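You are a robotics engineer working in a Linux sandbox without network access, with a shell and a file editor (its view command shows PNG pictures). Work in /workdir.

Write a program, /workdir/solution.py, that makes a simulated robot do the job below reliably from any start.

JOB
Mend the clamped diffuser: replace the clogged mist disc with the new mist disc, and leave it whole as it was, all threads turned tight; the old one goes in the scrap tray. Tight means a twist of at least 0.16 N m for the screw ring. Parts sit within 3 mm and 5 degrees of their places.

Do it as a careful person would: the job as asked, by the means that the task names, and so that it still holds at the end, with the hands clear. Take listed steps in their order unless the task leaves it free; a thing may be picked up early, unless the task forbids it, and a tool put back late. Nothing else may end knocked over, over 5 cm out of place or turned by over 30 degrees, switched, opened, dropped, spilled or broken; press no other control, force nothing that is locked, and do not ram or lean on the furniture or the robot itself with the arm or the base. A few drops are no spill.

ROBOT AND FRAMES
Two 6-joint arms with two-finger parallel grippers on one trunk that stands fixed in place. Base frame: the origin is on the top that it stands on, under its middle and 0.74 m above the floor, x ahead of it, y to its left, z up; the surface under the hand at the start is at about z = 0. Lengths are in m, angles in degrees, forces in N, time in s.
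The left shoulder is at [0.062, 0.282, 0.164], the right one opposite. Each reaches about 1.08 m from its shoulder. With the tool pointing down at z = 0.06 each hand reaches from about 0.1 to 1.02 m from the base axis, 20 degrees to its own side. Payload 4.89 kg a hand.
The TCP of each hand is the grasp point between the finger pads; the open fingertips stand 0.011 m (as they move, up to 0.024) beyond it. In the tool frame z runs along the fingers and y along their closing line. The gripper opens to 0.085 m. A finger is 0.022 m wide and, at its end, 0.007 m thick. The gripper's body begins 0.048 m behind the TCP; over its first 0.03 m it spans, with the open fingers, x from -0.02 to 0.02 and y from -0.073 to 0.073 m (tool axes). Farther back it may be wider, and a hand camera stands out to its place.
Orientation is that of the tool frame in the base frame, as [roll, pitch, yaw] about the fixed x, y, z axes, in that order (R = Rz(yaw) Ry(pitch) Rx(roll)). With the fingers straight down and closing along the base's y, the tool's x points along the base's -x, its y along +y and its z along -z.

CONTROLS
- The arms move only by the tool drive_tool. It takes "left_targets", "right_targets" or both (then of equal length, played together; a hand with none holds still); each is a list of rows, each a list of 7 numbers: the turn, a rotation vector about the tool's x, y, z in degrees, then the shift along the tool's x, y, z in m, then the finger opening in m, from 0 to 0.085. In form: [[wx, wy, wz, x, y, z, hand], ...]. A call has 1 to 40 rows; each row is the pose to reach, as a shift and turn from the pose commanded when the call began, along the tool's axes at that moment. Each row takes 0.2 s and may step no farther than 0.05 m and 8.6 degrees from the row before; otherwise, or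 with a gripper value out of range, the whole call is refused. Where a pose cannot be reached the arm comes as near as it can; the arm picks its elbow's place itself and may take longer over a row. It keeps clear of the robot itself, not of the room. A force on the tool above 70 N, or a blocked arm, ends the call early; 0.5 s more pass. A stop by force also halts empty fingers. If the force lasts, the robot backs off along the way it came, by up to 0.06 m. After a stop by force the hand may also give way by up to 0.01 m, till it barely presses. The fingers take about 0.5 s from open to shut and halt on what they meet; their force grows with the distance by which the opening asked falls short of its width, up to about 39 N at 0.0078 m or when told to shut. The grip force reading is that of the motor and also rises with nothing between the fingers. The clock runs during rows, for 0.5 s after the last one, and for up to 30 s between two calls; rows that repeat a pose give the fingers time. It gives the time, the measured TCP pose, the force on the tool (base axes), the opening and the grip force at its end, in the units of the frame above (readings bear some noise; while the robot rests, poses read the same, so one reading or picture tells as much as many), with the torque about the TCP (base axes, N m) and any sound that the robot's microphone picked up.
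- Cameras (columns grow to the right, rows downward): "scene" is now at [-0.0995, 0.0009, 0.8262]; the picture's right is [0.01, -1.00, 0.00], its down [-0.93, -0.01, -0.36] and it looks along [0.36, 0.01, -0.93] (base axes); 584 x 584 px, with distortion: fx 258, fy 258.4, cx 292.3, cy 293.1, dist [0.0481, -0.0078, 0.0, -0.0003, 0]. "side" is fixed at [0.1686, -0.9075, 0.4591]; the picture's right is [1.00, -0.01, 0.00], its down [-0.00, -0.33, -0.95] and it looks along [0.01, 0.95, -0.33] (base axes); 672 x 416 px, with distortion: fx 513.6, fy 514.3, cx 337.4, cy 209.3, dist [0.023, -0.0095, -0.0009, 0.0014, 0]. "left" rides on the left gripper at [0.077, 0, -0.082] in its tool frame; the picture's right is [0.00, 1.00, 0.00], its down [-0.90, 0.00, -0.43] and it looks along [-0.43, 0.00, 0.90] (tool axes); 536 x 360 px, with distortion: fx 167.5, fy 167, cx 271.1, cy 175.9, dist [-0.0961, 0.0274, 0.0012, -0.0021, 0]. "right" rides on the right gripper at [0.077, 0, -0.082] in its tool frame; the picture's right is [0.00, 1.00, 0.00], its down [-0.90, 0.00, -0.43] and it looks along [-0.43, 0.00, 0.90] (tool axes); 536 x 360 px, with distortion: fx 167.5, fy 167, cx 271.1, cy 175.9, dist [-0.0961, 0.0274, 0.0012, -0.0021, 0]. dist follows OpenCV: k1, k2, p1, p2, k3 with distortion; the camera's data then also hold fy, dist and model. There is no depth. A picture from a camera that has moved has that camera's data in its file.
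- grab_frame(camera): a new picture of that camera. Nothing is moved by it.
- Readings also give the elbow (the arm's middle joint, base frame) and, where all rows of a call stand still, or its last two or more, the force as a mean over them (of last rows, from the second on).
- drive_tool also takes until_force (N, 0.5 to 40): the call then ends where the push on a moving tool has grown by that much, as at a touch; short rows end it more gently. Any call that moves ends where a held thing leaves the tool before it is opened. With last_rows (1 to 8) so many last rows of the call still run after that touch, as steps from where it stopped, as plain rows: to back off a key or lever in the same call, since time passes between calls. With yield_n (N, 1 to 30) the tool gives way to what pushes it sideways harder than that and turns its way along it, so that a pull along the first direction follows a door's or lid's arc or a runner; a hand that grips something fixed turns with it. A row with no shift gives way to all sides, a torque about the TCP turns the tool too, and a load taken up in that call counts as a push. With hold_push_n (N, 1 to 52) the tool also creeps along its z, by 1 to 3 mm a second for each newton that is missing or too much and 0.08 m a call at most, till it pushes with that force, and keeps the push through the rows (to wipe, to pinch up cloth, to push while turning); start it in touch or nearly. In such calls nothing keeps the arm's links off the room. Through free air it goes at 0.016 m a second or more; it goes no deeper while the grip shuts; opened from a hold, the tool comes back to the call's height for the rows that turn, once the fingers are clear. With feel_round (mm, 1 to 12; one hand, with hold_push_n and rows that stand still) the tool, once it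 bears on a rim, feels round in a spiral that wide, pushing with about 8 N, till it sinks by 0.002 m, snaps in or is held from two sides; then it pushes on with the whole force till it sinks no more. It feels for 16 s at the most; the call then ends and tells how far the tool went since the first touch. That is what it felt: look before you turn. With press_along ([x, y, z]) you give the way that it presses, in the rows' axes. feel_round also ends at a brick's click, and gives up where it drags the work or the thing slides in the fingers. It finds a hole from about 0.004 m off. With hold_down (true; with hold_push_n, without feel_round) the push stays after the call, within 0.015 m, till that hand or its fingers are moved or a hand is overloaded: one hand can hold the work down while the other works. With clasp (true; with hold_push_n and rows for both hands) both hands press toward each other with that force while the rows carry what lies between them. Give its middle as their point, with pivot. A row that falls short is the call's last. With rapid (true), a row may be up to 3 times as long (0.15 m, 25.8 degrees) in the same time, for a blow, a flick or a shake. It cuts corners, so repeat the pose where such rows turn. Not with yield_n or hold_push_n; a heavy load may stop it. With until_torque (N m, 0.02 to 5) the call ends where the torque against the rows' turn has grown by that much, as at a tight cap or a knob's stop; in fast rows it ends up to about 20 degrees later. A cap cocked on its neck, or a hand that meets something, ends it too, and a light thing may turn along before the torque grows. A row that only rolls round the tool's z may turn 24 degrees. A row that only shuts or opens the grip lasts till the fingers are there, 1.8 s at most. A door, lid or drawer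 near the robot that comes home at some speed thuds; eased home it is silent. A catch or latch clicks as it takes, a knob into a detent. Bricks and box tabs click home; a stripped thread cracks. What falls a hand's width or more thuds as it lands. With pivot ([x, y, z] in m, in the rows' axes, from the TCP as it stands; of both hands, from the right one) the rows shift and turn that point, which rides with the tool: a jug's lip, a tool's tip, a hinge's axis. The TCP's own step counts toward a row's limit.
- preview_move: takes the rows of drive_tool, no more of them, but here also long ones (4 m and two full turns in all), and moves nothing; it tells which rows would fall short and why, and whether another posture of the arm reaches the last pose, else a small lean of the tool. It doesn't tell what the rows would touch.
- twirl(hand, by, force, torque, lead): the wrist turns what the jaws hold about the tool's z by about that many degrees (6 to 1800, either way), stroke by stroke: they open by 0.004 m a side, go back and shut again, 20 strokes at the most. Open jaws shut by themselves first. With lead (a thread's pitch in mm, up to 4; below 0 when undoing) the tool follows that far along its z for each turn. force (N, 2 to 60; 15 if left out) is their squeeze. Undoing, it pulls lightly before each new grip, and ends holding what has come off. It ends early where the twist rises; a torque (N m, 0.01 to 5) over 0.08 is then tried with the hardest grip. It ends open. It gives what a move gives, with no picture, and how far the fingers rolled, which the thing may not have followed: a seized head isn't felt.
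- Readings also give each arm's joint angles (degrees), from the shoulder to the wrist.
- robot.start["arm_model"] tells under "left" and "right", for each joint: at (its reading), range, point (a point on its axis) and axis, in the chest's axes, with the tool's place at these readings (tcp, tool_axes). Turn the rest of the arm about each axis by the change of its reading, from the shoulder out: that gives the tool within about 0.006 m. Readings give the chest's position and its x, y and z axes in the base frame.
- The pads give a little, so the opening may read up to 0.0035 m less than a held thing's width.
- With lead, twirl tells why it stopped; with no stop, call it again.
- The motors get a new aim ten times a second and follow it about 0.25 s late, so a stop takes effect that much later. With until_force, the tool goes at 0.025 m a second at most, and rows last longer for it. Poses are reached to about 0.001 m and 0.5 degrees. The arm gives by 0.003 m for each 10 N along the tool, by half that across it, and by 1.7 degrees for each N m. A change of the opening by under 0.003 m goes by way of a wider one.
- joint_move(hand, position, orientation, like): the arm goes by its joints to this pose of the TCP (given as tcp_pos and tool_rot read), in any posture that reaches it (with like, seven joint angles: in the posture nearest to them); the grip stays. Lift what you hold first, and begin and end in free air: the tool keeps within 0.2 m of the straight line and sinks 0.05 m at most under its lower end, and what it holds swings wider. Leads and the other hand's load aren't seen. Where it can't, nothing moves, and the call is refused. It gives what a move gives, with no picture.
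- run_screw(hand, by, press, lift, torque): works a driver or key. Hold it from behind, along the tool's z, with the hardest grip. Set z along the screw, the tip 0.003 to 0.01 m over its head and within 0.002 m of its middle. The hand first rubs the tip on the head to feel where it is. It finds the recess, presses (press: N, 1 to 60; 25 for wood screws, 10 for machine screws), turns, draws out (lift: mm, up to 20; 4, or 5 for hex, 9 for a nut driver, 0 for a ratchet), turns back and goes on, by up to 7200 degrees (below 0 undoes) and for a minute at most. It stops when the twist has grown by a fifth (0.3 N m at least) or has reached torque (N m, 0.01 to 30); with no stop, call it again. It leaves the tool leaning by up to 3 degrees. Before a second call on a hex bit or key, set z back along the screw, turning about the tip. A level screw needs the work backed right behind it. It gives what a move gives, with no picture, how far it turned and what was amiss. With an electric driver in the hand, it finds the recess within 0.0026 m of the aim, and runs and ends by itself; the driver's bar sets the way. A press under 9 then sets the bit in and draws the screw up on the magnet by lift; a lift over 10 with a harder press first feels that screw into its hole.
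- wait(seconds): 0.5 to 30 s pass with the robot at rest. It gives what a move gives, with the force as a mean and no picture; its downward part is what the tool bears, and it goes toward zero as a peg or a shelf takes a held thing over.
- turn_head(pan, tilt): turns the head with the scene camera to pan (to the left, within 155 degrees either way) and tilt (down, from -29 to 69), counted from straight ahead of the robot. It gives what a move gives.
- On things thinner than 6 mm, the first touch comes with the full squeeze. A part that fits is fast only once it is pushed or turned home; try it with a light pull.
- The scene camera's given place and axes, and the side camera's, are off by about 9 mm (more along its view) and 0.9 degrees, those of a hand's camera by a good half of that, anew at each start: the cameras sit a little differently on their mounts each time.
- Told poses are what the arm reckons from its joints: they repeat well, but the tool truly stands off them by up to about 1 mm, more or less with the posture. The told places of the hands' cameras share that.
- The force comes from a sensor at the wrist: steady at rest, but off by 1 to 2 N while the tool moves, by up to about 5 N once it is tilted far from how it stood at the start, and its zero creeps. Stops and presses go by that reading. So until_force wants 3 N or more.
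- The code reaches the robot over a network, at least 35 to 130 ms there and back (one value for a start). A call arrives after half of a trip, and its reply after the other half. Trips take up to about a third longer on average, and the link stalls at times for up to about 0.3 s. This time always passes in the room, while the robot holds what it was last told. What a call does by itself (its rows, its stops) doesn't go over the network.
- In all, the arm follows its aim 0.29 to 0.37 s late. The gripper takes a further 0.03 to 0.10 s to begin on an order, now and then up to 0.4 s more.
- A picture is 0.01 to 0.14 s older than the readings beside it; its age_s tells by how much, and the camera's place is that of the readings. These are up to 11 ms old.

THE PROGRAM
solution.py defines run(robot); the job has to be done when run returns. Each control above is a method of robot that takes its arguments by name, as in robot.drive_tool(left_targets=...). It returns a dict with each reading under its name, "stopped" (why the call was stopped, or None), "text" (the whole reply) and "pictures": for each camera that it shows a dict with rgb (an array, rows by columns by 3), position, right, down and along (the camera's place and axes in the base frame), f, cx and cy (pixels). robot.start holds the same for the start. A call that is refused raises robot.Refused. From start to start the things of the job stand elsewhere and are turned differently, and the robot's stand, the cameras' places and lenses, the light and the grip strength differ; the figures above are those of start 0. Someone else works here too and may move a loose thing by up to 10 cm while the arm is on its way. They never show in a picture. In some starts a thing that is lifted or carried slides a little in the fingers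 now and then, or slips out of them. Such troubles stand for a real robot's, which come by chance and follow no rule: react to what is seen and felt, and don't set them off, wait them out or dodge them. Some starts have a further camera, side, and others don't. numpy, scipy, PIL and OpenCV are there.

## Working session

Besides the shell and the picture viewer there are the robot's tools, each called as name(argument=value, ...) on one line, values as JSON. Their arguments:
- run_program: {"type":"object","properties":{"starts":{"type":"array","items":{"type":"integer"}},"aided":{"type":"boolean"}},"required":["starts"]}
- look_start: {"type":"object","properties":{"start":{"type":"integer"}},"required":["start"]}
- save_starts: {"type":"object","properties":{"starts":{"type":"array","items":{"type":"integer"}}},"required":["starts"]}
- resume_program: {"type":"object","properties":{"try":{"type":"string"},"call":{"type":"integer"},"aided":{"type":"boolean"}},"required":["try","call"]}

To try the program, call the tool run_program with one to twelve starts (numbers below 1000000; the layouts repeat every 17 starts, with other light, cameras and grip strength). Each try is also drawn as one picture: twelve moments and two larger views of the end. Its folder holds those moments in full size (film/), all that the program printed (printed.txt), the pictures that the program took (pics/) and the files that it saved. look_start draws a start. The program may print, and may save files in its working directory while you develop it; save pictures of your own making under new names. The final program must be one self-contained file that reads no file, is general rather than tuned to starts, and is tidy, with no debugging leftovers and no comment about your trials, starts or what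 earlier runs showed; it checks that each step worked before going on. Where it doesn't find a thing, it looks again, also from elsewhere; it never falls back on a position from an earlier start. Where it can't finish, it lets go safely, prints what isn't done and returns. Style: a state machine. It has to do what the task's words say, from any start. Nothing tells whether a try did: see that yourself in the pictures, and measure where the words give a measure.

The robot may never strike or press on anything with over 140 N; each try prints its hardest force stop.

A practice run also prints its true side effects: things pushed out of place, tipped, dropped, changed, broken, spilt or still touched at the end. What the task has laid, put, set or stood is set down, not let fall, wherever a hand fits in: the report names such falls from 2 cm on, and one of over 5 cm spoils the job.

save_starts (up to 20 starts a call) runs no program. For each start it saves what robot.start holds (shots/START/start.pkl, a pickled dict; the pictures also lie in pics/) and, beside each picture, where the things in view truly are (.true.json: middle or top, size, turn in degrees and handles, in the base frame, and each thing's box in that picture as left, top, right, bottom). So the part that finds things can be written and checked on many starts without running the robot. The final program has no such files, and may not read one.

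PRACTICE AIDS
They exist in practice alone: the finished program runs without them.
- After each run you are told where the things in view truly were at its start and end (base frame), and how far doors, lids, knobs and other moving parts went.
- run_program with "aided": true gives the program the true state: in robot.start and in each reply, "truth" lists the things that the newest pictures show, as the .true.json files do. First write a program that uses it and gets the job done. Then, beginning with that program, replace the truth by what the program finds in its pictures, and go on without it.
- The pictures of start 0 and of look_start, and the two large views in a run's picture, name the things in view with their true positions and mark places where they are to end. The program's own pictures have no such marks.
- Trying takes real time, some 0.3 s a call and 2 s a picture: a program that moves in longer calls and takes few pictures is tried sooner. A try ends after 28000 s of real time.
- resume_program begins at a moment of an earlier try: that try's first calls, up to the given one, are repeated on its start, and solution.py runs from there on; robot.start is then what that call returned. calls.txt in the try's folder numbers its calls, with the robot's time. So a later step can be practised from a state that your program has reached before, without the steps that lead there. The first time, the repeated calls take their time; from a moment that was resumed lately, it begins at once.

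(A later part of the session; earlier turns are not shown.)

```bash
cd /workdir/work; ls -la; cat build.sh; sh build.sh final; wc ../solution.py; awk 'length>120' ../solution.py; grep -n -i -E "inject|truth|debug|open\(|imwrite|trial|start [0-9]" ../solution.py
```

```text
total 25640
drwxr-xr-x 8 agent agent    4096 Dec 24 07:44 .
drwxr-xr-x 8 agent agent    4096 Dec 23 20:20 ..
-rw-r--r-- 1 agent agent 2090292 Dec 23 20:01 a.png
-rw-r--r-- 1 agent agent 2602446 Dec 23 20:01 b.png
-rw-r--r-- 1 agent agent     896 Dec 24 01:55 blk.py
-rw-r--r-- 1 agent agent    1053 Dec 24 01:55 blk2.py
-rw-r--r-- 1 agent agent    1079 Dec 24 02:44 blk3.py
-rw-r--r-- 1 agent agent    1132 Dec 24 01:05 bright.py
-rw-r--r-- 1 agent agent     302 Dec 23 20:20 build.sh
-rw-r--r-- 1 agent agent    5830 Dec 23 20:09 cal.pkl
-rw-r--r-- 1 agent agent    1518 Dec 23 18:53 cam.py
-rw-r--r-- 1 agent agent    2686 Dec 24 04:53 chain.py
-rw-r--r-- 1 agent agent     969 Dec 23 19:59 col.py
-rw-r--r-- 1 agent agent    2204 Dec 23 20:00 col2.py
-rw-r--r-- 1 agent agent    3532 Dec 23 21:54 collect.py
-rw-r--r-- 1 agent agent     531 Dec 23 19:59 data.py
-rw-r--r-- 1 agent agent    5173 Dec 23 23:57 dev.py
-rw-r--r-- 1 agent agent   11717 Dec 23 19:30 dev_aided.py
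-rw-r--r-- 1 agent agent    2994 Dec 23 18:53 devlib.py
-rw-r--r-- 1 agent agent    3043 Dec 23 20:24 dry.py
-rw-r--r-- 1 agent agent    1697 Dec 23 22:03 fall.py
-rw-r--r-- 1 agent agent   70443 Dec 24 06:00 final_028.py
-rw-r--r-- 1 agent agent   70504 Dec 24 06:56 final_033.py
-rw-r--r-- 1 agent agent    1119 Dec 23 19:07 fit0.py
-rw-r--r-- 1 agent agent    2545 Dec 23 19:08 fit1.py
-rw-r--r-- 1 agent agent    1369 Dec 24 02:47 flip.py
-rw-r--r-- 1 agent agent     833 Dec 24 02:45 gap.py
-rw-r--r-- 1 agent agent    1277 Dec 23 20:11 inh.py
-rw-r--r-- 1 agent agent    1280 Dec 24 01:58 inject.py
-rw-r--r-- 1 agent agent    1145 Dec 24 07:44 inject_mix.py
-rw-r--r-- 1 agent agent    1175 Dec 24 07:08 inject_tray.py
-rw-r--r-- 1 agent agent    1278 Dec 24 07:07 intray.py
-rw-r--r-- 1 agent agent 1575314 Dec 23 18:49 leaf.png
-rw-r--r-- 1 agent agent    1060 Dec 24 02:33 leaf.py
-rw-r--r-- 1 agent agent    3419 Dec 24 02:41 leaf2.py
-rw-r--r-- 1 agent agent     997 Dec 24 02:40 leaf3.py
-rw-r--r-- 1 agent agent     310 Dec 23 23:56 lib.py
-rw-r--r-- 1 agent agent    1661 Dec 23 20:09 loc.py
-rw-r--r-- 1 agent agent     936 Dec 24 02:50 lum.py
-rw-r--r-- 1 agent agent     380 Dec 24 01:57 m2.py
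-rw-r--r-- 1 agent agent     974 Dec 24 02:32 map.py
-rw-r--r-- 1 agent agent 2016011 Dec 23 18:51 mast.png
-rw-r--r-- 1 agent agent    1527 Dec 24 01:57 merit.py
-rw-r--r-- 1 agent agent    1175 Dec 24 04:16 mist.py
-rw-r--r-- 1 agent agent     623 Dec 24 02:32 msk.py
-rw-r--r-- 1 agent agent     701 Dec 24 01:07 nr.py
-rw-r--r-- 1 agent agent    1544 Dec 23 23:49 null.py
-rw-r--r-- 1 agent agent    8923 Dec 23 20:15 old_geom.py
-rw-r--r-- 1 agent agent     726 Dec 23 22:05 p0_head.py
-rw-r--r-- 1 agent agent    3481 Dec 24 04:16 p1_parts.py
-rw-r--r-- 1 agent agent   18496 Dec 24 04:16 p2_geom.py
-rw-r--r-- 1 agent agent   17718 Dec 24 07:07 p3_vision.py
-rw-r--r-- 1 agent agent    5551 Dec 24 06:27 p4_hand.py
-rw-r--r-- 1 agent agent   25966 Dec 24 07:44 p5_job.py
-rw-r--r-- 1 agent agent  667665 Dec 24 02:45 poses.pk
-rw-r--r-- 1 agent agent     718 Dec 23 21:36 probe1.py
-rw-r--r-- 1 agent agent    1692 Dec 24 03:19 probe2.py
-rw-r--r-- 1 agent agent    1203 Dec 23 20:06 prof.py
-rw-r--r-- 1 agent agent     700 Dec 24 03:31 pv.py
-rw-r--r-- 1 agent agent    1650 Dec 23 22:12 rec.py
-rw-r--r-- 1 agent agent     897 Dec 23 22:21 rec2.py
-rw-r--r-- 1 agent agent    1671 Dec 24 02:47 rec3.py
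-rw-r--r-- 1 agent agent    1822 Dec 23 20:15 rm.py
-rw-r--r-- 1 agent agent     949 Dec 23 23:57 rm2.py
-rw-r--r-- 1 agent agent    1186 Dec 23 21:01 rmap.py
-rw-r--r-- 1 agent agent 2827682 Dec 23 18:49 scenes0.png
-rw-r--r-- 1 agent agent 2863879 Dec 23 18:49 scenes1.png
-rw-r--r-- 1 agent agent 2460973 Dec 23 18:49 scenes2.png
-rw-r--r-- 1 agent agent 3932107 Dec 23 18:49 sides0.png
-rw-r--r-- 1 agent agent 3390150 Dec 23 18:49 sides1.png
-rw-r--r-- 1 agent agent    2322 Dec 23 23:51 sight.py
-rw-r--r-- 1 agent agent    1224 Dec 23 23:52 sight2.py
-rw-r--r-- 1 agent agent    1650 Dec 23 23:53 sight3.py
-rw-r--r-- 1 agent agent    2001 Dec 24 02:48 sight4.py
-rw-r--r-- 1 agent agent    1163 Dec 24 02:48 sight5.py
-rw-r--r-- 1 agent agent    1406 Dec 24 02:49 sight6.py
-rw-r--r-- 1 agent agent     475 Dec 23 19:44 slides.py
-rw-r--r-- 1 agent agent     749 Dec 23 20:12 sv.py
-rw-r--r-- 1 agent agent     754 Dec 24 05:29 swv.py
-rw-r--r-- 1 agent agent    1401 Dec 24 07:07 t205.py
-rw-r--r-- 1 agent agent     282 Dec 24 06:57 t205b.py
-rw-r--r-- 1 agent agent     491 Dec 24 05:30 t56.py
-rw-r--r-- 1 agent agent     884 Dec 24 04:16 tips.py
-rw-r--r-- 1 agent agent    1244 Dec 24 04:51 turn.py
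-rw-r--r-- 1 agent agent   50463 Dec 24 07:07 v.png
drwxr-xr-x 2 agent agent    4096 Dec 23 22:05 v015
drwxr-xr-x 2 agent agent    4096 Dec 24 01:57 v019
drwxr-xr-x 2 agent agent    4096 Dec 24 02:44 v020
drwxr-xr-x 2 agent agent    4096 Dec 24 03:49 v024
drwxr-xr-x 2 agent agent    4096 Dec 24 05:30 v028
drwxr-xr-x 2 agent agent    4096 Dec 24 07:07 v033
-rw-r--r-- 1 agent agent 1187525 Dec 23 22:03 v2.png
-rw-r--r-- 1 agent agent    1562 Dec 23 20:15 vt.py
-rw-r--r-- 1 agent agent    1768 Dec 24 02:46 world.py
-rw-r--r-- 1 agent agent    1076 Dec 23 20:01 zoom.py
cd /workdir/work
if [ "$1" = final ]; then cat p0_head.py p1_parts.py p2_geom.py p3_vision.py p4_hand.py p5_job.py > ../solution.py; else cat p0_head.py p1_parts.py p2_geom.py p3_vision.py p4_hand.py p5_job.py dev.py $1 > ../solution.py; fi
python3 -m py_compile ../solution.py && wc -l ../solution.py
1447 ../solution.py
 1447  8347 71938 ../solution.py
```

```bash
cd /workdir; cp solution.py work/final_037.py; md5sum solution.py; sed -n 1,520p solution.py
```

```text
4e49961f29f28548d123019935bacce0  solution.py
"""Mends the clamped diffuser: the clogged mist disc is replaced with the new one.

A state machine leads through the job.  All things are found with the hand
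cameras, which are calibrated on the diffuser itself.  A hand's pose is
(x, y, z, yaw, lean): the tool points down, is turned by yaw and, where room
is short, leans about its closing line.  Lengths are in m, angles in degrees.
"""
from collections import Counter
from contextlib import suppress
from dataclasses import dataclass, replace
from functools import cache, cached_property

import cv2
import numpy as np
from scipy import ndimage
from scipy.optimize import least_squares
from scipy.spatial.distance import cdist
from scipy.spatial.transform import Rotation


# --------------------------------------------------------------------- parts

@dataclass(frozen=True)
class Circle:
    """A round edge, and how far to both sides of its nearest point it is seen from above and from below."""
    radius: float
    height: float
    above: float = 180.0
    below: float = 0.0

    def points(self):
        """Rows of radius, height, angle from the eye, whether seen from above and from below, whether straight."""
        arc = max(self.above, self.below)
        angles = np.linspace(-arc, arc, int(arc / 180 * (24 + 1000 * self.radius)))
        return [(self.radius, self.height, a, abs(a) < self.above, abs(a) < self.below, False) for a in angles]


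@dataclass(frozen=True)
class Wall:
    """The two straight edges of a cylinder."""
    radius: float
    low: float
    high: float

    def points(self):
        heights = np.arange(self.low + 0.002, self.high - 0.001, 0.003)
        return [(self.radius, height, angle, True, True, True) for angle in (-80, 80) for height in heights]


@dataclass(frozen=True)
class Part:
    """A round part.  Heights count from its foot; seat is the foot's height in the diffuser.

    It is held at its waist, with the TCP at the height grasp.  Of its edges,
    the circles are enough to know it by while it stands upright.
    """
    name: str
    colour: str
    radius: float
    height: float
    seat: float
    waist: float
    grasp: float
    circles: tuple
    other_edges: tuple

    @property
    def edges(self):
        return self.circles + self.other_edges

    @cached_property
    def profile(self):
        """The radii of its circles and their heights above the waist."""
        return np.array([(edge.radius, edge.height - self.waist) for edge in self.edges if isinstance(edge, Circle)]).T

    @property
    def span(self):
        """How far it reaches from its waist in any direction."""
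        return np.hypot(*self.profile).max()

    def depth(self, axes):
        """How far it reaches down from its waist when its top points along axes."""
        radii, heights = self.profile
        return (radii * np.linalg.norm(axes[..., :2], axis=-1, keepdims=True) - heights * axes[..., 2:]).max(-1)


CHIMNEY = Part("chimney", "plain", radius=0.030, height=0.064, seat=0.076, waist=0.016, grasp=0.031,
               circles=(Circle(0.0096, 0.064), Circle(0.0127, 0.064, 180, 70), Circle(0.0295, 0.0315, 130, 70)),
               other_edges=(Circle(0.0295, 0.0, 70, 180), Circle(0.0265, 0.0, 0, 180),
                            Wall(0.0295, 0.0, 0.0315), Wall(0.0127, 0.046, 0.064)))
RING = Part("screw ring", "plain", radius=0.023, height=0.022, seat=0.079, waist=0.011, grasp=0.0285,
            circles=(Circle(0.0087, 0.022), Circle(0.0219, 0.022, 180, 60), Circle(0.0222, 0.0, 60, 180)),
            other_edges=(Circle(0.018, 0.0, 0, 180), Wall(0.0225, 0.0, 0.022)))
OLD_DISC = Part("clogged disc", "brown", radius=0.012, height=0.018, seat=0.080, waist=0.009, grasp=0.0335,
                circles=(Circle(0.0119, 0.018, 180, 70), Circle(0.0112, 0.0, 70, 180)),
                other_edges=(Wall(0.0117, 0.0, 0.018),))
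NEW_DISC = replace(OLD_DISC, name="new disc", colour="blue", circles=(Circle(0.0086, 0.018), *OLD_DISC.circles))
DISCS = OLD_DISC, NEW_DISC
BODY_RADIUS, NECK_TOP = 0.042, 0.087
BODY = (Circle(BODY_RADIUS, 0.0833), Circle(0.0325, 0.0833))
THREAD_PITCH_MM, THREAD_LENGTH = 2, 0.006
TIGHT = 0.28
TRAY_RADIUS, TRAY_FLOOR, TRAY_RIM = 0.064, 0.004, 0.025


# ------------------------------------------------------------ robot and room

UP, LEVEL = np.eye(3)[2], np.eye(3)[:2]
SIGN = {"left": 1, "right": -1}
OTHER = {"left": "right", "right": "left"}
ARM_BASE = {side: np.array([0.06, 0.42 * sign]) for side, sign in SIGN.items()}
SHOULDER_Z, UPPER_ARM, FOREARM = 0.164, 0.425, 0.392
TOOL_OFFSET, WRIST_LENGTH, TOOL_LENGTH = 0.134, 0.1, 0.242
NEAREST, LONGEST_SPAN = 0.258, 0.79
WIDE_OPEN, EYE = 0.085, np.array([0.077, 0.0, -0.082])
TALLEST, TABLE_RIM, HIGH_Z, FAR = 0.29, 0.14, 0.4, 0.36
AMPLE, MAST_GUARD, OWN_GUARD, OTHER_GUARD = 0.025, 0.008, 0.023, 0.021
UPPER_BALLS, LOWER_BALLS, HAND_BALLS = slice(12), slice(12, None), slice(25, None)
CAMERA_BALLS, BULKY_BALLS = slice(40, 42), slice(12, 42)
LEAN_UP, LEAN_DOWN = 50, -40


def level(degrees):
    angle = np.radians(degrees)
    return np.stack([np.cos(angle), np.sin(angle), 0 * angle], axis=-1)


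def unit(vectors):
    return vectors / (np.linalg.norm(vectors, axis=-1, keepdims=True) + 1e-12)


def tool_frame(poses):
    """The tool's axes as columns, for one pose or many."""
    poses = np.asarray(poses, float)
    return Rotation.from_euler("ZY", poses[..., 3:] + [0, 180], degrees=True).as_matrix()


def heading(side, points):
    """The way an arm faces when its last joint is over a point."""
    offset = np.asarray(points)[..., :2] - ARM_BASE[side]
    distance = np.maximum(np.linalg.norm(offset, axis=-1), TOOL_OFFSET)
    return np.degrees(np.arctan2(offset[..., 1], offset[..., 0]) + SIGN[side] * np.arcsin(TOOL_OFFSET / distance))


def upright(side, point, wrist=0.0):
    """The pose at a point with the tool straight down, turned by wrist against the arm."""
    return np.r_[point, heading(side, point) + wrist, 0.0]


def resting_pose(side, outward):
    """A pose high above the table, with the arm turned away from the middle."""
    facing = SIGN[side] * outward
    offset = 0.45 * level(facing) + TOOL_OFFSET * level(facing - SIGN[side] * 90)
    return np.r_[ARM_BASE[side] + offset[:2], HIGH_Z, facing, 0.0]


def shifted(pose, shift):
    return pose + np.r_[shift, 0.0, 0.0]


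def wrapped(degrees):
    return (degrees + 180) % 360 - 180


@dataclass(frozen=True)
class Place:
    """How a part rests: as if stood at foot and then tipped about its waist by tilt, towards yaw if that is given."""
    foot: np.ndarray
    tilt: float = 0.0
    yaw: float = None

    @classmethod
    def of(cls, part, waist, axis):
        foot, tilt = waist - part.waist * UP, np.degrees(np.arccos(axis[2]))
        if abs(tilt - 90) > 83:
            return cls(foot, 180.0 * (tilt > 90))
        return cls(foot, tilt, np.degrees(np.arctan2(axis[1], axis[0])))

    @classmethod
    def lying(cls, part, floor, tilt):
        return cls(floor + (part.depth(cls(floor, tilt).axis) - part.waist) * UP, tilt)

    @property
    def axis(self):
        return -tool_frame([0, 0, 0, self.yaw or 0, self.tilt])[:, 2]

    @property
    def on_table(self):
        return self.foot[2] < 0.06

    def swivel(self, yaw):
        """Zero if a hand at this yaw closes across the part's axis; a quarter turn if it takes it by its ends."""
        turn = 0 if self.yaw is None else wrapped(self.yaw - yaw)
        return 90 * np.sign(turn) * (45 < abs(turn) < 135)

    def skew(self, yaw, lean):
        """The angle between the part and a hand that takes it."""
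        opposite = self.yaw is not None and abs(wrapped(yaw - self.yaw)) > 90
        return 90 if self.swivel(yaw) else wrapped((-self.tilt if opposite else self.tilt) - lean)

    def regrasps(self, yaw, lean):
        """How often a hand that takes the part has to set it down before it holds it straight."""
        skew = self.skew(yaw, lean)
        return (abs(skew) > 3) + abs(best_rest(skew)[0]) / 90 + abs(self.swivel(yaw)) / 180


def grasp_pose(part, place, yaw, lean=0.0):
    """The pose that holds a part; askew, the fingers reach past its axis and keep off the end that it stands on."""
    skew = np.radians(place.skew(yaw, lean))
    held = place.foot + part.waist * UP + bool(place.swivel(yaw)) * (part.height / 2 - part.waist) * place.axis
    aslant = np.array([np.sin(2 * skew), 0, np.cos(2 * skew)])
    deeper = 0.004 * abs(np.sin(skew)) * aslant + (part.radius - NEW_DISC.radius) / 4 * (aslant - UP)
    return np.r_[held - tool_frame([0, 0, 0, yaw, lean]) @ ((part.grasp - part.waist) * UP + deeper), yaw, lean]


def best_rest(skew):
    """The tilt nearest to upright at which a part held at skew can be set down, and the hand's lean for it."""
    return next((tilt, wrapped(tilt - skew)) for tilt in (0, 90, -90, 180)
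                if LEAN_DOWN - 3 <= wrapped(tilt - skew) <= LEAN_UP + 3)


def hover_pose(part, grasp, gap=0.045):
    """The pose, back along the fingers from a grasp, from which the part is looked at."""
    return shifted(grasp, (part.grasp - part.height - gap) * tool_frame(grasp)[:, 2])


def subdivide(side, corners, step):
    """Poses on arcs round the arm's base from corner to corner, the first corner left out."""
    poses = []
    for a, b in zip(corners, corners[1:]):
        ends = [complex(*(pose[:2] - ARM_BASE[side])) for pose in (a, b)]
        radii, angles = np.abs(ends), np.angle(ends)
        length = np.linalg.norm([radii.max() * np.ptp(angles), np.ptp(radii), b[2] - a[2]])
        count = int(np.ceil(max(length / step, np.linalg.norm(b[3:] - a[3:]) / 8.0) - 1e-6))
        for t in np.linspace(0, 1, count + 1)[1:]:
            offset = (radii @ [1 - t, t]) * np.exp(1j * (angles @ [1 - t, t]))
            poses.append(np.r_[ARM_BASE[side] + [offset.real, offset.imag], a[2:] + t * (b[2:] - a[2:])])
    return np.array(poses or corners[-1:])


def arm_balls(side, poses, opening, load=None):
    """Balls that cover an arm and its load: centres (poses, balls, 3), radii, and which poses it can take."""
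    poses = np.atleast_2d(poses)
    tcp = poses[:, :3]
    x, y, z = np.moveaxis(tool_frame(poses), -1, 0)
    last_joint = tcp - TOOL_LENGTH * z
    facing = heading(side, last_joint)
    ahead, inward = level(facing), level(facing - 90 * SIGN[side])
    onward = SIGN[side] * np.cross(inward, z)
    onward /= np.linalg.norm(onward, axis=1, keepdims=True)
    shoulder = np.r_[ARM_BASE[side], SHOULDER_Z] + 0 * tcp
    wrist = last_joint - WRIST_LENGTH * onward - TOOL_OFFSET * inward
    out, rise = ((wrist - shoulder) * ahead).sum(1), wrist[:, 2] - SHOULDER_Z
    span = np.hypot(out, rise)
    slant = np.arctan2(out, rise) - np.arccos(np.clip(
        (UPPER_ARM ** 2 + span ** 2 - FOREARM ** 2) / (2 * UPPER_ARM * span), -1, 1))
    elbow = shoulder + UPPER_ARM * (np.sin(slant)[:, None] * ahead + np.cos(slant)[:, None] * UP)
    links = [
        (shoulder + 0.06 * inward, shoulder + 0.155 * inward, 0.066, 3),
        (shoulder + 0.138 * inward, elbow + 0.138 * inward, 0.056, 9),
        (elbow + 0.155 * inward, elbow, 0.064, 4),
        (elbow, wrist, 0.044, 9),
        (wrist - 0.015 * inward, wrist + TOOL_OFFSET * inward, 0.045, 5),
        (wrist + TOOL_OFFSET * inward - 0.02 * onward, last_joint, 0.045, 4),
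        (tcp - 0.26 * z, tcp - 0.085 * z, 0.042, 6),
    ]
    balls = [(a + t * (b - a), radius) for a, b, radius, count in links for t in np.linspace(0, 1, count)]
    balls += [(tcp + 0.085 * x - 0.098 * z, 0.026), (tcp - 0.034 * x - 0.075 * z, 0.026)]
    tip = 0.024 - 0.013 * (opening / WIDE_OPEN) ** 3
    for way in (-y, y):
        finger = tcp + way * opening / 2
        balls += [(finger + 0.002 * way + (tip - 0.011) * z, 0.011),
                  (finger + 0.006 * way - 0.008 * z, 0.012),
                  (finger + 0.010 * way - 0.030 * z, 0.016),
                  (tcp + (0.034 + opening / 4) * way - 0.062 * z, 0.02)]
    if load:
        balls.append((tcp + (load.grasp - 0.7 * load.radius) * z, 1.2 * load.radius))
    distance = np.linalg.norm(last_joint[:, :2] - ARM_BASE[side], axis=1)
    possible = ((distance >= NEAREST) & (span <= LONGEST_SPAN) & (np.abs(facing) < 160)
                & (np.abs(poses[:, 3] - facing) < 162))
    return np.stack([centre for centre, _ in balls], axis=1), np.array([r for _, r in balls]), possible


def post_distance(points, x, y, radius, top):
    """Signed distance from an upright cylinder that stands on the table."""
    aside = np.hypot(points[..., 0] - x, points[..., 1] - y) - radius
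    above = points[..., 2] - top
    return np.hypot(np.maximum(aside, 0), np.maximum(above, 0)) + np.minimum(np.maximum(aside, above), 0)


def mast_distance(points):
    """Distance from the robot's camera mast: its foot, its bracket, its pole and its head."""
    foot = post_distance(points, 0.0, 0.0, 0.05, 0.08)
    beyond = np.abs(points - [-0.02, 0.0, 0.1]) - [0.096, 0.029, 0.017]
    bracket = np.linalg.norm(np.maximum(beyond, 0), axis=-1) + np.minimum(beyond.max(-1), 0)
    root, way = np.array([-0.003, 0.0, 0.115]), np.array([-0.218, 0.0, 0.976])
    along = np.clip((points - root) @ way, 0, 0.7)
    pole = np.linalg.norm(points - root - along[..., None] * way, axis=-1) - 0.021
    head = np.linalg.norm(points - [-0.15, 0.0, 0.8], axis=-1) - 0.12
    return np.minimum.reduce([foot, bracket, pole, head])


class Room:
    """What stands in the arms' way: the robot, the job's things (posts) and other clutter."""

    CELL = 0.01
    CORNER = np.array([-0.5, -0.8, 0.0])
    SHAPE = (120, 160, 34)

    def __init__(self):
        self.points = self.CORNER + self.CELL * np.moveaxis(np.indices(self.SHAPE), 0, -1)
        self.empty = np.zeros(self.SHAPE, bool)
        self.covered = np.zeros(self.SHAPE[:2], bool)
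        self.posts = {}
        self.arms = {}
        self.clutter = np.ones(self.SHAPE)
        self.bare = np.zeros(self.SHAPE[:2])
        self.mapped = np.zeros(self.SHAPE[:2], bool)

    def carve(self, view):
        """Notes what a new view shows: all is empty through which it sees the table with a margin."""
        inside = cv2.distanceTransform(view.table.astype(np.uint8), cv2.DIST_L2, 3)
        points, ground = self.points[~self.empty], self.points[:, :, 0]
        depths = np.maximum((points - view.position) @ view.axes[2], 0.02)
        margins = 1.5 + np.minimum(points[:, 2], 0.007) * view.focal[0] / depths
        self.empty[~self.empty] = sample(inside, view.project(points)) > margins
        self.covered |= (sample(inside, view.project(ground), outside=9) < 1.2) & ~view.hidden_by_arms(ground)

    def map_clutter(self):
        """Takes for clutter what covers the table but is not known, and for a rim what lies beyond its far edges."""
        bare = self.empty[:, :, 0]
        patches, _ = ndimage.label(ndimage.binary_opening(bare, iterations=2))
        seen = (patches == 1 + np.argmax(np.bincount(patches.ravel(), minlength=2)[1:])).astype(np.uint8)
        top = cv2.fillConvexPoly(seen, cv2.convexHull(cv2.findNonZero(seen)), 1) > 0
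        posts = [(0.0, 0.0, 0.05, 1.0), *[(*base, 0.08, 1.0) for base in ARM_BASE.values()], *self.posts.values()]
        known = np.minimum.reduce([post_distance(self.points[:, :, 0], *post) for post in posts]) < 0.035
        footprint = ndimage.binary_opening(top & self.covered & ~bare & ~known, iterations=2)
        beyond = ~top & (post_distance(self.points[:, :, 0], *self.posts["body"]) > FAR)
        heights = ndimage.maximum_filter(np.maximum(TALLEST * footprint, TABLE_RIM * beyond), size=7)
        filled = (self.points[..., 2] < heights[..., None] - 1e-6) & ~self.empty
        for layer in range(1, self.SHAPE[2]):
            filled[:, :, layer] &= ndimage.binary_dilation(filled[:, :, layer - 1])
        if filled.any():
            self.clutter = self.CELL * (ndimage.distance_transform_edt(~filled) - 0.5)
        self.bare = self.CELL * ndimage.distance_transform_edt(bare)
        self.mapped = top & ndimage.binary_fill_holes(ndimage.binary_dilation(seen, iterations=3) | known)

    def sightings(self, views, part):
        """The points on the table and on the diffuser where the views show a part's colour, the likeliest first.

        A plain colour tells much only where the bare table used to be behind it, and nothing on the diffuser.
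        """
        ground = self.points[:, :, 0]
        away = post_distance(ground, *self.posts["body"])
        floors = ground + np.where(away < 0, OLD_DISC.seat, 0.0)[..., None] * UP
        points = floors + (part.depth(UP) + 0.005) * UP
        free = self.mapped & (self.distance(points, ignore=("tray", "clamp")) > 0)
        points, votes, voters = points[free], np.zeros(free.shape), np.ones(free.shape)
        for view in views:
            alike = sample(view.likeness(part), view.project(points), outside=np.nan)
            seen = ~np.isnan(alike) & self.in_sight(view.position, points) & ~view.hidden_by_arms(points)
            behind = (view.at_height(view.project(points), 0.0) - self.CORNER[:2]) / self.CELL
            telling = (ndimage.map_coordinates(self.bare, behind.T, order=1) > self.CELL) | (part.colour != "plain")
            votes[free] += np.where(seen, np.minimum(alike, np.where(telling, 1.0, 0.25)), 0)
            voters[free] += seen
        scores = ndimage.gaussian_filter(np.maximum(votes / voters, 0), 0.45 * part.radius / self.CELL)
        peaks = free & (scores > 0.04) & (scores == ndimage.maximum_filter(scores, size=7))
        if part.colour == "plain":
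            floors[away < 0, :2] = self.posts["body"][:2]
        return floors[peaks][np.argsort(-scores[peaks] / (1 + (away[peaks] / 0.3) ** 2))]

    def in_sight(self, eyes, points):
        """Which points have nothing solid between them and the eyes."""
        way = points + unit(eyes - points) * np.arange(0.03, 0.3, 0.015)[:, None, None]
        return ~((self.distance(way, ignore=("tray", "clamp")) < 0) & (way[..., 2] < eyes[..., 2])).any(0)

    def distance(self, points, ignore=()):
        """Distance of points from all that stands on the table."""
        cells = np.moveaxis((points - self.CORNER) / self.CELL, -1, 0)
        found = [mast_distance(points) - MAST_GUARD, ndimage.map_coordinates(self.clutter, cells, order=1, cval=1.0)]
        found += [post_distance(points, *post) for name, post in self.posts.items() if name not in ignore]
        return np.minimum.reduce(found)

    def clearance(self, side, poses, opening, load=None, ignore=(), other_pose=None):
        """For each pose, the gap between the arm and the nearest obstacle."""
        other = OTHER[side]
        centres, radii, possible = arm_balls(side, poses, opening, load)
        theirs, their_radii, _ = arm_balls(other, self.arms[other] if other_pose is None else other_pose, WIDE_OPEN)
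        to_arm = np.minimum.reduce([
            (cdist(centres.reshape(-1, 3), theirs[0]) - their_radii).min(1).reshape(centres.shape[:2]),
            post_distance(centres, *ARM_BASE[other], 0.076, 0.1),
            post_distance(centres, *ARM_BASE[other], 0.064, 0.24)]) - radii
        hand, upper = centres[:, HAND_BALLS], centres[:, UPPER_BALLS]
        to_self = np.minimum((np.linalg.norm(hand[:, :, None] - upper[:, None], axis=-1) - radii[UPPER_BALLS]).min(2),
                             post_distance(hand, *ARM_BASE[side], 0.076, 0.1)) - radii[HAND_BALLS]
        to_things = self.distance(centres[:, LOWER_BALLS], ignore) - radii[LOWER_BALLS]
        to_table = centres[:, BULKY_BALLS, 2] - radii[BULKY_BALLS]
        gaps = np.c_[to_things, to_table, to_arm - OTHER_GUARD, to_self - OWN_GUARD].min(1)
        return np.where(possible, gaps, -1.0)

    def route(self, side, start, goal, opening, load=None):
        """The corners of a low, short and clear way from start to goal (up, across, down), or None."""
        ends = sorted([start[2], goal[2]])
        heights = [ends[1], *[z for z in (0.11, 0.14, 0.17, 0.21, 0.27, 0.33, HIGH_Z) if z > ends[0]], ends[0]]
        at_ends = self.clearance(side, [start, goal], opening, load)
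        needed, wanted = np.clip(at_ends.min() - 0.003, -0.05, 0.004), np.clip(at_ends.min(), 0.012, AMPLE)
        if at_ends[1] < needed:
            return None
        detours = [np.array([x, y]) for x in (0.14, 0.22, 0.30, 0.40) for y in np.arange(-0.3, 0.31, 0.1)]
        best_cost, best = np.inf, None
        for via in [None] + detours:
            for z in heights:
                corners = [start, *[np.r_[end[:2], max(z, end[2]), end[3:]] for end in (start, goal)], goal]
                if via is not None:
                    before, after = np.linalg.norm(via - start[:2]), np.linalg.norm(via - goal[:2])
                    corners.insert(2, np.r_[via, z, (after * start[3:] + before * goal[3:]) / (before + after + 1e-9)])
                legs = np.diff(np.array(corners)[:, :3], axis=0)
                cost = np.linalg.norm(legs[:, :2], axis=1).sum() + np.abs(legs[:, 2]).sum() + 0.02 * (via is not None)
                if cost >= best_cost - 0.002:
                    continue
                gaps = self.clearance(side, subdivide(side, corners, 0.015), opening, load)
                cost += 0.5 * (np.maximum(1 - gaps / wanted, 0) ** 2).sum()
                if cost < best_cost and gaps.min() > needed:
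                    best_cost, best = cost, corners[1:]
        return best or self.winding_route(side, start, goal, opening, load, needed)

    def winding_route(self, side, start, goal, opening, load, needed):
        """Corners found by growing random trees of clear moves from start and from goal until they meet, or None."""
        def clear(path, corner):
            gaps = self.clearance(side, subdivide(side, [path[-1], corner], 0.015), opening, load)
            return bool(gaps.min() > (needed if len(path) == 1 else 0.004))

        random, scale = np.random.default_rng(0), np.array([0.06, 0.06, 0.06, 40, 16])
        bounds = [-1, -1, min(start[2], goal[2]) + 0.04, -360, LEAN_DOWN], [1, 1, HIGH_Z + 0.05, 360, LEAN_UP]
        trees = [[start]], [[goal]]
        for tree in trees * 600:
            corner = np.clip(tree[random.integers(len(tree))][-1] + scale * random.normal(size=5), *bounds)
            if self.clearance(side, corner, opening, load)[0] > 0.008:
                paths = [min(paths, key=lambda path: np.linalg.norm((path[-1] - corner) / scale)) for paths in trees]
                joined = [clear(path, corner) for path in paths]
                if all(joined):
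                    return [*paths[0][1:], corner, *reversed(paths[1])]
                if any(joined):
                    trees[joined[1]].append([*paths[joined[1]], corner])
        return None


# -------------------------------------------------------------------- vision

def sample(image, pixels, outside=0.0):
    """An image's values at pixels (..., 2), interpolated."""
    flat = np.clip(pixels, -9, 9999).reshape(-1, 2).astype(np.float32)
    grid = np.resize(flat, (len(flat) // 1024 + 1, 1024, 2))
    values = cv2.remap(image, grid, None, cv2.INTER_LINEAR, borderValue=(outside,) * 4)
    return values.reshape(-1, *image.shape[2:])[:len(flat)].reshape(pixels.shape[:-1] + image.shape[2:])


def across_to(ways):
    """Directions in a picture, turned by a right angle."""
    return ways[..., ::-1] * [-1, 1]


@cache
def edge_points(edges):
    """The columns of the points of all edges."""
    return np.array([point for edge in edges for point in edge.points()]).T


class Camera:
    """What is learnt about a hand's camera: its colour cast and the error of its mount."""

    def __init__(self):
        self.table_colour = None
        self.mount = np.zeros(6)

    def learn_table(self, views):
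        """Takes the commonest colour on the ground before the robot for the table's."""
        ground = np.stack(np.meshgrid(np.arange(-0.05, 0.3, 0.005), np.arange(-0.35, 0.35, 0.005), [0.0]), -1)
        colours = np.concatenate([sample(cv2.GaussianBlur(view.rgb, (0, 0), 1), view.project(ground)).reshape(-1, 3)
                                  for view in views])
        colours = colours[colours[:, 1] > 45] + 6
        self.table_colour = np.median(colours / colours[:, 1:2], axis=0)


class View:
    """One picture of a hand's camera, with colours told against the table's colour."""

    def __init__(self, picture, camera, arms):
        self.camera, self.arms = camera, dict(arms)
        self.rgb = picture["rgb"].astype(np.float32)
        self.told_position = np.array(picture["position"], float)
        self.told_axes = Rotation.from_matrix([picture[axis] for axis in ("right", "down", "along")]).as_matrix()
        self.focal = np.array([picture["f"], picture.get("fy", picture["f"])])
        self.centre = np.array([picture["cx"], picture["cy"]])
        self.distortion = np.array(picture.get("dist", np.zeros(5)), float)
        self.blurred = {}

    @property
    def position(self):
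        return self.told_position + self.camera.mount[:3] @ self.told_axes

    @property
    def axes(self):
        return Rotation.from_rotvec(self.camera.mount[3:]).as_matrix() @ self.told_axes

    def project(self, points):
        """Pixels of points (..., 3); points out of sight get pixels far outside."""
        local = (points - self.position) @ self.axes.T
        depth = np.maximum(local[..., 2], 1e-3)
        x, y = local[..., 0] / depth, local[..., 1] / depth
        k1, k2, p1, p2, k3 = self.distortion
        r2 = np.minimum(x * x + y * y, 4.0)
        radial = 1 + r2 * (k1 + r2 * (k2 + r2 * k3))
        bent = np.stack([x * radial + 2 * p1 * x * y + p2 * (r2 + 2 * x * x),
                         y * radial + 2 * p2 * x * y + p1 * (r2 + 2 * y * y)], axis=-1)
        return np.where((r2 < 4.0)[..., None], bent * self.focal + self.centre, -99.0)

    def at_height(self, pixels, z):
        """The points (x, y) at height z that pixels show."""
        lens = np.array([[self.focal[0], 0, self.centre[0]], [0, self.focal[1], self.centre[1]], [0, 0, 1]])
```

run_program(starts=[306,307,308,309,310,311,312,313,314,315,316,317])

```text
start 306: the program ran to its end; ended at 582 s after 199 calls; force stops 0; side effects: none; picture: runs/037_start306/film.png
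truly, at the start (base frame, m): mist disc middle [0.049, 0.184, 0.009], turned -109.0 degrees; screw ring middle [0.12, 0.05, 0.09], turned -90.0 degrees; diffuser chimney middle [0.12, 0.05, 0.108], turned -90.0 degrees; scrap tray top [0.17, -0.23, 0.004], turned -94.0 degrees; kitchen roll middle [0.51, 0.36, 0.115], turned -50.0 degrees; leaflet middle [0.377, -0.037, 0.133], turned -88.0 degrees
truly, at the end (base frame, m): mist disc middle [0.119, 0.05, 0.089], turned -137.0 degrees; screw ring middle [0.12, 0.05, 0.09], turned -100.0 degrees; diffuser chimney middle [0.119, 0.05, 0.108], turned -62.0 degrees; clogged mist disc middle [0.167, -0.237, 0.013], turned -159.0 degrees; scrap tray top [0.17, -0.23, 0.004], turned -94.0 degrees; kitchen roll middle [0.51, 0.36, 0.115], turned -50.0 degrees; bean tin middle [0.1, -1.07, 0.025], turned -82.0 degrees
While taking off the chimney: the chimney slipped out of the fingers.
The diffuser is mended.

start 307: the program ran to its end; ended at 570 s after 191 calls; force stops 0; side effects: none; picture: runs/037_start307/film.png
truly, at the start (base frame, m): mist disc middle [0.211, 0.233, 0.009], turned 60.0 degrees; diffuser chimney middle [0.12, 0.05, 0.108], turned -90.0 degrees; clogged mist disc middle [0.12, 0.05, 0.089], turned -90.0 degrees; scrap tray top [0.17, -0.23, 0.004], turned -94.0 degrees; kitchen roll middle [0.51, 0.36, 0.115], turned -50.0 degrees; leaflet middle [0.428, 0.007, 0.133], turned -105.0 degrees
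truly, at the end (base frame, m): mist disc middle [0.119, 0.05, 0.089], turned 10.0 degrees; screw ring middle [0.12, 0.05, 0.09], turned -107.0 degrees; diffuser chimney middle [0.121, 0.049, 0.108], turned -90.0 degrees; clogged mist disc middle [0.17, -0.226, 0.013], turned -158.0 degrees; scrap tray top [0.17, -0.231, 0.004], turned -94.0 degrees; kitchen roll middle [0.51, 0.36, 0.115], turned -50.0 degrees; bean tin middle [0.1, -1.07, 0.025], turned -82.0 degrees
The diffuser is mended.

start 308: the program ran to its end; ended at 759 s after 254 calls; force stops 0; side effects: none; picture: runs/037_start308/film.png
truly, at the start (base frame, m): mist disc middle [0.03, 0.195, 0.009], turned -145.0 degrees; screw ring middle [0.12, 0.15, 0.09], turned -90.0 degrees; diffuser chimney middle [0.12, 0.15, 0.108], turned -90.0 degrees; clogged mist disc middle [0.12, 0.15, 0.089], turned -90.0 degrees; scrap tray top [0.17, -0.13, 0.004], turned -94.0 degrees; leaflet middle [0.402, 0.09, 0.133], turned -101.0 degrees; kitchen roll middle [0.51, 0.46, 0.115], turned -50.0 degrees; scrap tray middle [0.17, -0.13, 0.013], turned -94.0 degrees
truly, at the end (base frame, m): mist disc middle [0.12, 0.15, 0.089], turned -170.0 degrees; screw ring middle [0.12, 0.15, 0.09], turned 157.0 degrees; diffuser chimney middle [0.121, 0.15, 0.108], turned -93.0 degrees; clogged mist disc middle [0.166, -0.134, 0.013], turned -77.0 degrees; scrap tray top [0.17, -0.13, 0.004], turned -94.0 degrees; kitchen roll middle [0.51, 0.46, 0.115], turned -50.0 degrees; bean tin middle [0.1, -0.97, 0.025], turned -82.0 degrees
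While unscrewing the ring: the screw ring slipped out of the fingers.
The diffuser is mended.

start 309: the program ran to its end; ended at 574 s after 193 calls; force stops 0; side effects: none; picture: runs/037_start309/film.png
truly, at the start (base frame, m): mist disc middle [0.063, 0.298, 0.009], turned -77.0 degrees; diffuser chimney middle [0.07, 0.1, 0.108], turned -90.0 degrees; clogged mist disc middle [0.07, 0.1, 0.089], turned -90.0 degrees; scrap tray top [0.12, -0.18, 0.004], turned -94.0 degrees; leaflet middle [0.339, 0.022, 0.133], turned -105.0 degrees; kitchen roll middle [0.46, 0.41, 0.115], turned -50.0 degrees
truly, at the end (base frame, m): mist disc middle [0.071, 0.1, 0.089], turned 155.0 degrees; screw ring middle [0.07, 0.1, 0.09], turned 36.0 degrees; diffuser chimney middle [0.07, 0.1, 0.108], turned -90.0 degrees; clogged mist disc middle [0.122, -0.188, 0.013], turned 126.0 degrees; scrap tray top [0.12, -0.18, 0.004], turned -94.0 degrees; kitchen roll middle [0.46, 0.41, 0.115], turned -50.0 degrees; bean tin middle [0.05, -1.02, 0.025], turned -82.0 degrees
The diffuser is mended.

start 310: the program ran to its end; ended at 562 s after 184 calls; force stops 0; side effects: none; picture: runs/037_start310/film.png
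truly, at the start (base frame, m): mist disc middle [0.264, -0.387, 0.009], turned 28.0 degrees; screw ring middle [0.08, -0.15, 0.09], turned 90.0 degrees; diffuser chimney middle [0.08, -0.15, 0.108], turned 90.0 degrees; scrap tray top [0.03, 0.13, 0.004], turned 86.0 degrees
truly, at the end (base frame, m): mist disc middle [0.08, -0.149, 0.089], turned 22.0 degrees; screw ring middle [0.08, -0.15, 0.09], turned -166.0 degrees; diffuser chimney middle [0.079, -0.15, 0.108], turned 90.0 degrees; clogged mist disc middle [0.028, 0.131, 0.013], turned 50.0 degrees; scrap tray top [0.03, 0.13, 0.004], turned 86.0 degrees
The diffuser is mended.

start 311: the program ran to its end; ended at 622 s after 205 calls; force stops 0; side effects: none; picture: runs/037_start311/film.png
truly, at the start (base frame, m): mist disc middle [0.133, 0.311, 0.009], turned -174.0 degrees; diffuser chimney middle [0.07, 0.15, 0.108], turned -90.0 degrees; clogged mist disc middle [0.07, 0.15, 0.089], turned -90.0 degrees; scrap tray top [0.12, -0.13, 0.004], turned -94.0 degrees; kitchen roll middle [0.46, 0.46, 0.115], turned -50.0 degrees
truly, at the end (base frame, m): mist disc middle [0.07, 0.151, 0.089], turned -48.0 degrees; screw ring middle [0.07, 0.15, 0.09], turned 28.0 degrees; diffuser chimney middle [0.071, 0.15, 0.108], turned -89.0 degrees; clogged mist disc middle [0.121, -0.134, 0.013], turned -162.0 degrees; scrap tray top [0.12, -0.13, 0.004], turned -94.0 degrees
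The diffuser is mended.

start 312: the program ran to its end; ended at 607 s after 214 calls; force stops 0; side effects: none; picture: runs/037_start312/film.png
truly, at the start (base frame, m): mist disc middle [0.221, 0.249, 0.009], turned -121.0 degrees; screw ring middle [0.12, 0.05, 0.09], turned -90.0 degrees; diffuser chimney middle [0.12, 0.05, 0.108], turned -90.0 degrees; clogged mist disc middle [0.12, 0.05, 0.089], turned -90.0 degrees; scrap tray top [0.17, -0.23, 0.004], turned -94.0 degrees; kitchen roll middle [0.51, 0.36, 0.115], turned -50.0 degrees; leaflet middle [0.387, -0.033, 0.133], turned -80.0 degrees
truly, at the end (base frame, m): mist disc middle [0.12, 0.05, 0.089], turned -141.0 degrees; screw ring middle [0.12, 0.05, 0.09], turned -106.0 degrees; diffuser chimney middle [0.121, 0.049, 0.108], turned -90.0 degrees; clogged mist disc middle [0.167, -0.229, 0.013], turned -69.0 degrees; scrap tray top [0.17, -0.23, 0.004], turned -94.0 degrees; kitchen roll middle [0.51, 0.36, 0.115], turned -50.0 degrees; bean tin middle [0.1, -1.07, 0.025], turned -82.0 degrees
The diffuser is mended.

start 313: the program ran to its end; ended at 578 s after 184 calls; force stops 0; side effects: none; picture: runs/037_start313/film.png
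truly, at the start (base frame, m): mist disc middle [0.181, 0.289, 0.009], turned 125.0 degrees; screw ring middle [0.12, 0.15, 0.09], turned -90.0 degrees; diffuser chimney middle [0.12, 0.15, 0.108], turned -90.0 degrees; clogged mist disc middle [0.12, 0.15, 0.089], turned -90.0 degrees; scrap tray top [0.17, -0.13, 0.004], turned -94.0 degrees; leaflet middle [0.385, 0.023, 0.133], turned -94.0 degrees; kitchen roll middle [0.51, 0.46, 0.115], turned -50.0 degrees
truly, at the end (base frame, m): mist disc middle [0.12, 0.149, 0.089], turned 111.0 degrees; screw ring middle [0.12, 0.15, 0.09], turned 32.0 degrees; diffuser chimney middle [0.12, 0.15, 0.108], turned -90.0 degrees; clogged mist disc middle [0.172, -0.131, 0.013], turned -121.0 degrees; scrap tray top [0.17, -0.13, 0.004], turned -94.0 degrees; kitchen roll middle [0.51, 0.46, 0.115], turned -50.0 degrees; bean tin middle [0.1, -0.97, 0.025], turned -82.0 degrees
The diffuser is mended.

start 314: the program ran to its end; ended at 543 s after 179 calls; force stops 0; side effects: none; picture: runs/037_start314/film.png
truly, at the start (base frame, m): mist disc middle [0.108, 0.187, 0.009], turned 56.0 degrees; screw ring middle [0.12, 0.05, 0.09], turned -90.0 degrees; diffuser chimney middle [0.12, 0.05, 0.108], turned -90.0 degrees; clogged mist disc middle [0.12, 0.05, 0.089], turned -90.0 degrees; scrap tray top [0.17, -0.23, 0.004], turned -94.0 degrees; kitchen roll middle [0.51, 0.36, 0.115], turned -50.0 degrees; leaflet middle [0.413, 0.041, 0.133], turned -85.0 degrees
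truly, at the end (base frame, m): mist disc middle [0.12, 0.05, 0.089], turned 35.0 degrees; screw ring middle [0.12, 0.05, 0.09], turned -106.0 degrees; diffuser chimney middle [0.12, 0.051, 0.108], turned -90.0 degrees; clogged mist disc middle [0.164, -0.223, 0.013], turned -145.0 degrees; scrap tray top [0.17, -0.23, 0.004], turned -94.0 degrees; kitchen roll middle [0.51, 0.36, 0.115], turned -50.0 degrees; bean tin middle [0.1, -1.07, 0.025], turned -82.0 degrees
The diffuser is mended.

start 315: the program ran to its end; ended at 485 s after 158 calls; force stops 0; side effects: none; picture: runs/037_start315/film.png
truly, at the start (base frame, m): mist disc middle [0.219, -0.151, 0.009], turned 22.0 degrees; screw ring middle [0.13, -0.1, 0.09], turned 90.0 degrees; diffuser chimney middle [0.13, -0.1, 0.108], turned 90.0 degrees; clogged mist disc middle [0.13, -0.1, 0.089], turned 90.0 degrees; scrap tray top [0.08, 0.18, 0.004], turned 86.0 degrees
truly, at the end (base frame, m): mist disc middle [0.131, -0.099, 0.089], turned 71.0 degrees; screw ring middle [0.13, -0.1, 0.09], turned -157.0 degrees; diffuser chimney middle [0.129, -0.099, 0.108], turned 90.0 degrees; clogged mist disc middle [0.076, 0.186, 0.013], turned 83.0 degrees; scrap tray top [0.08, 0.18, 0.004], turned 86.0 degrees
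The diffuser is mended.

start 316: the program ran to its end; ended at 568 s after 180 calls; force stops 0; side effects: none; picture: runs/037_start316/film.png
truly, at the start (base frame, m): mist disc middle [0.076, 0.237, 0.009], turned -123.0 degrees; screw ring middle [0.07, 0.1, 0.09], turned -90.0 degrees; diffuser chimney middle [0.07, 0.1, 0.108], turned -90.0 degrees; scrap tray top [0.12, -0.18, 0.004], turned -94.0 degrees; leaflet middle [0.409, 0.035, 0.133], turned -90.0 degrees; kitchen roll middle [0.46, 0.41, 0.115], turned -50.0 degrees
truly, at the end (base frame, m): mist disc middle [0.07, 0.099, 0.089], turned -81.0 degrees; screw ring middle [0.07, 0.1, 0.09], turned 43.0 degrees; diffuser chimney middle [0.071, 0.099, 0.108], turned -90.0 degrees; clogged mist disc middle [0.126, -0.18, 0.013], turned -113.0 degrees; scrap tray top [0.12, -0.181, 0.004], turned -94.0 degrees; kitchen roll middle [0.46, 0.41, 0.115], turned -50.0 degrees; bean tin middle [0.05, -1.02, 0.025], turned -82.0 degrees
The diffuser is mended.

start 317: the program ran to its end; ended at 487 s after 160 calls; force stops 0; side effects: none; picture: runs/037_start317/film.png
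truly, at the start (base frame, m): mist disc middle [0.207, 0.1, 0.009], turned -37.0 degrees; screw ring middle [0.12, 0.15, 0.09], turned -90.0 degrees; diffuser chimney middle [0.12, 0.15, 0.108], turned -90.0 degrees; clogged mist disc middle [0.12, 0.15, 0.089], turned -90.0 degrees; scrap tray top [0.17, -0.13, 0.004], turned -94.0 degrees; leaflet middle [0.422, 0.102, 0.133], turned -106.0 degrees; kitchen roll middle [0.51, 0.46, 0.115], turned -50.0 degrees; scrap tray middle [0.17, -0.13, 0.013], turned -94.0 degrees
truly, at the end (base frame, m): mist disc middle [0.12, 0.149, 0.089], turned -42.0 degrees; screw ring middle [0.12, 0.15, 0.09], turned 29.0 degrees; diffuser chimney middle [0.12, 0.15, 0.108], turned -90.0 degrees; clogged mist disc middle [0.169, -0.134, 0.013], turned -136.0 degrees; scrap tray top [0.17, -0.131, 0.004], turned -94.0 degrees; kitchen roll middle [0.51, 0.46, 0.115], turned -50.0 degrees; bean tin middle [0.1, -0.97, 0.025], turned -82.0 degrees
The diffuser is mended.
```

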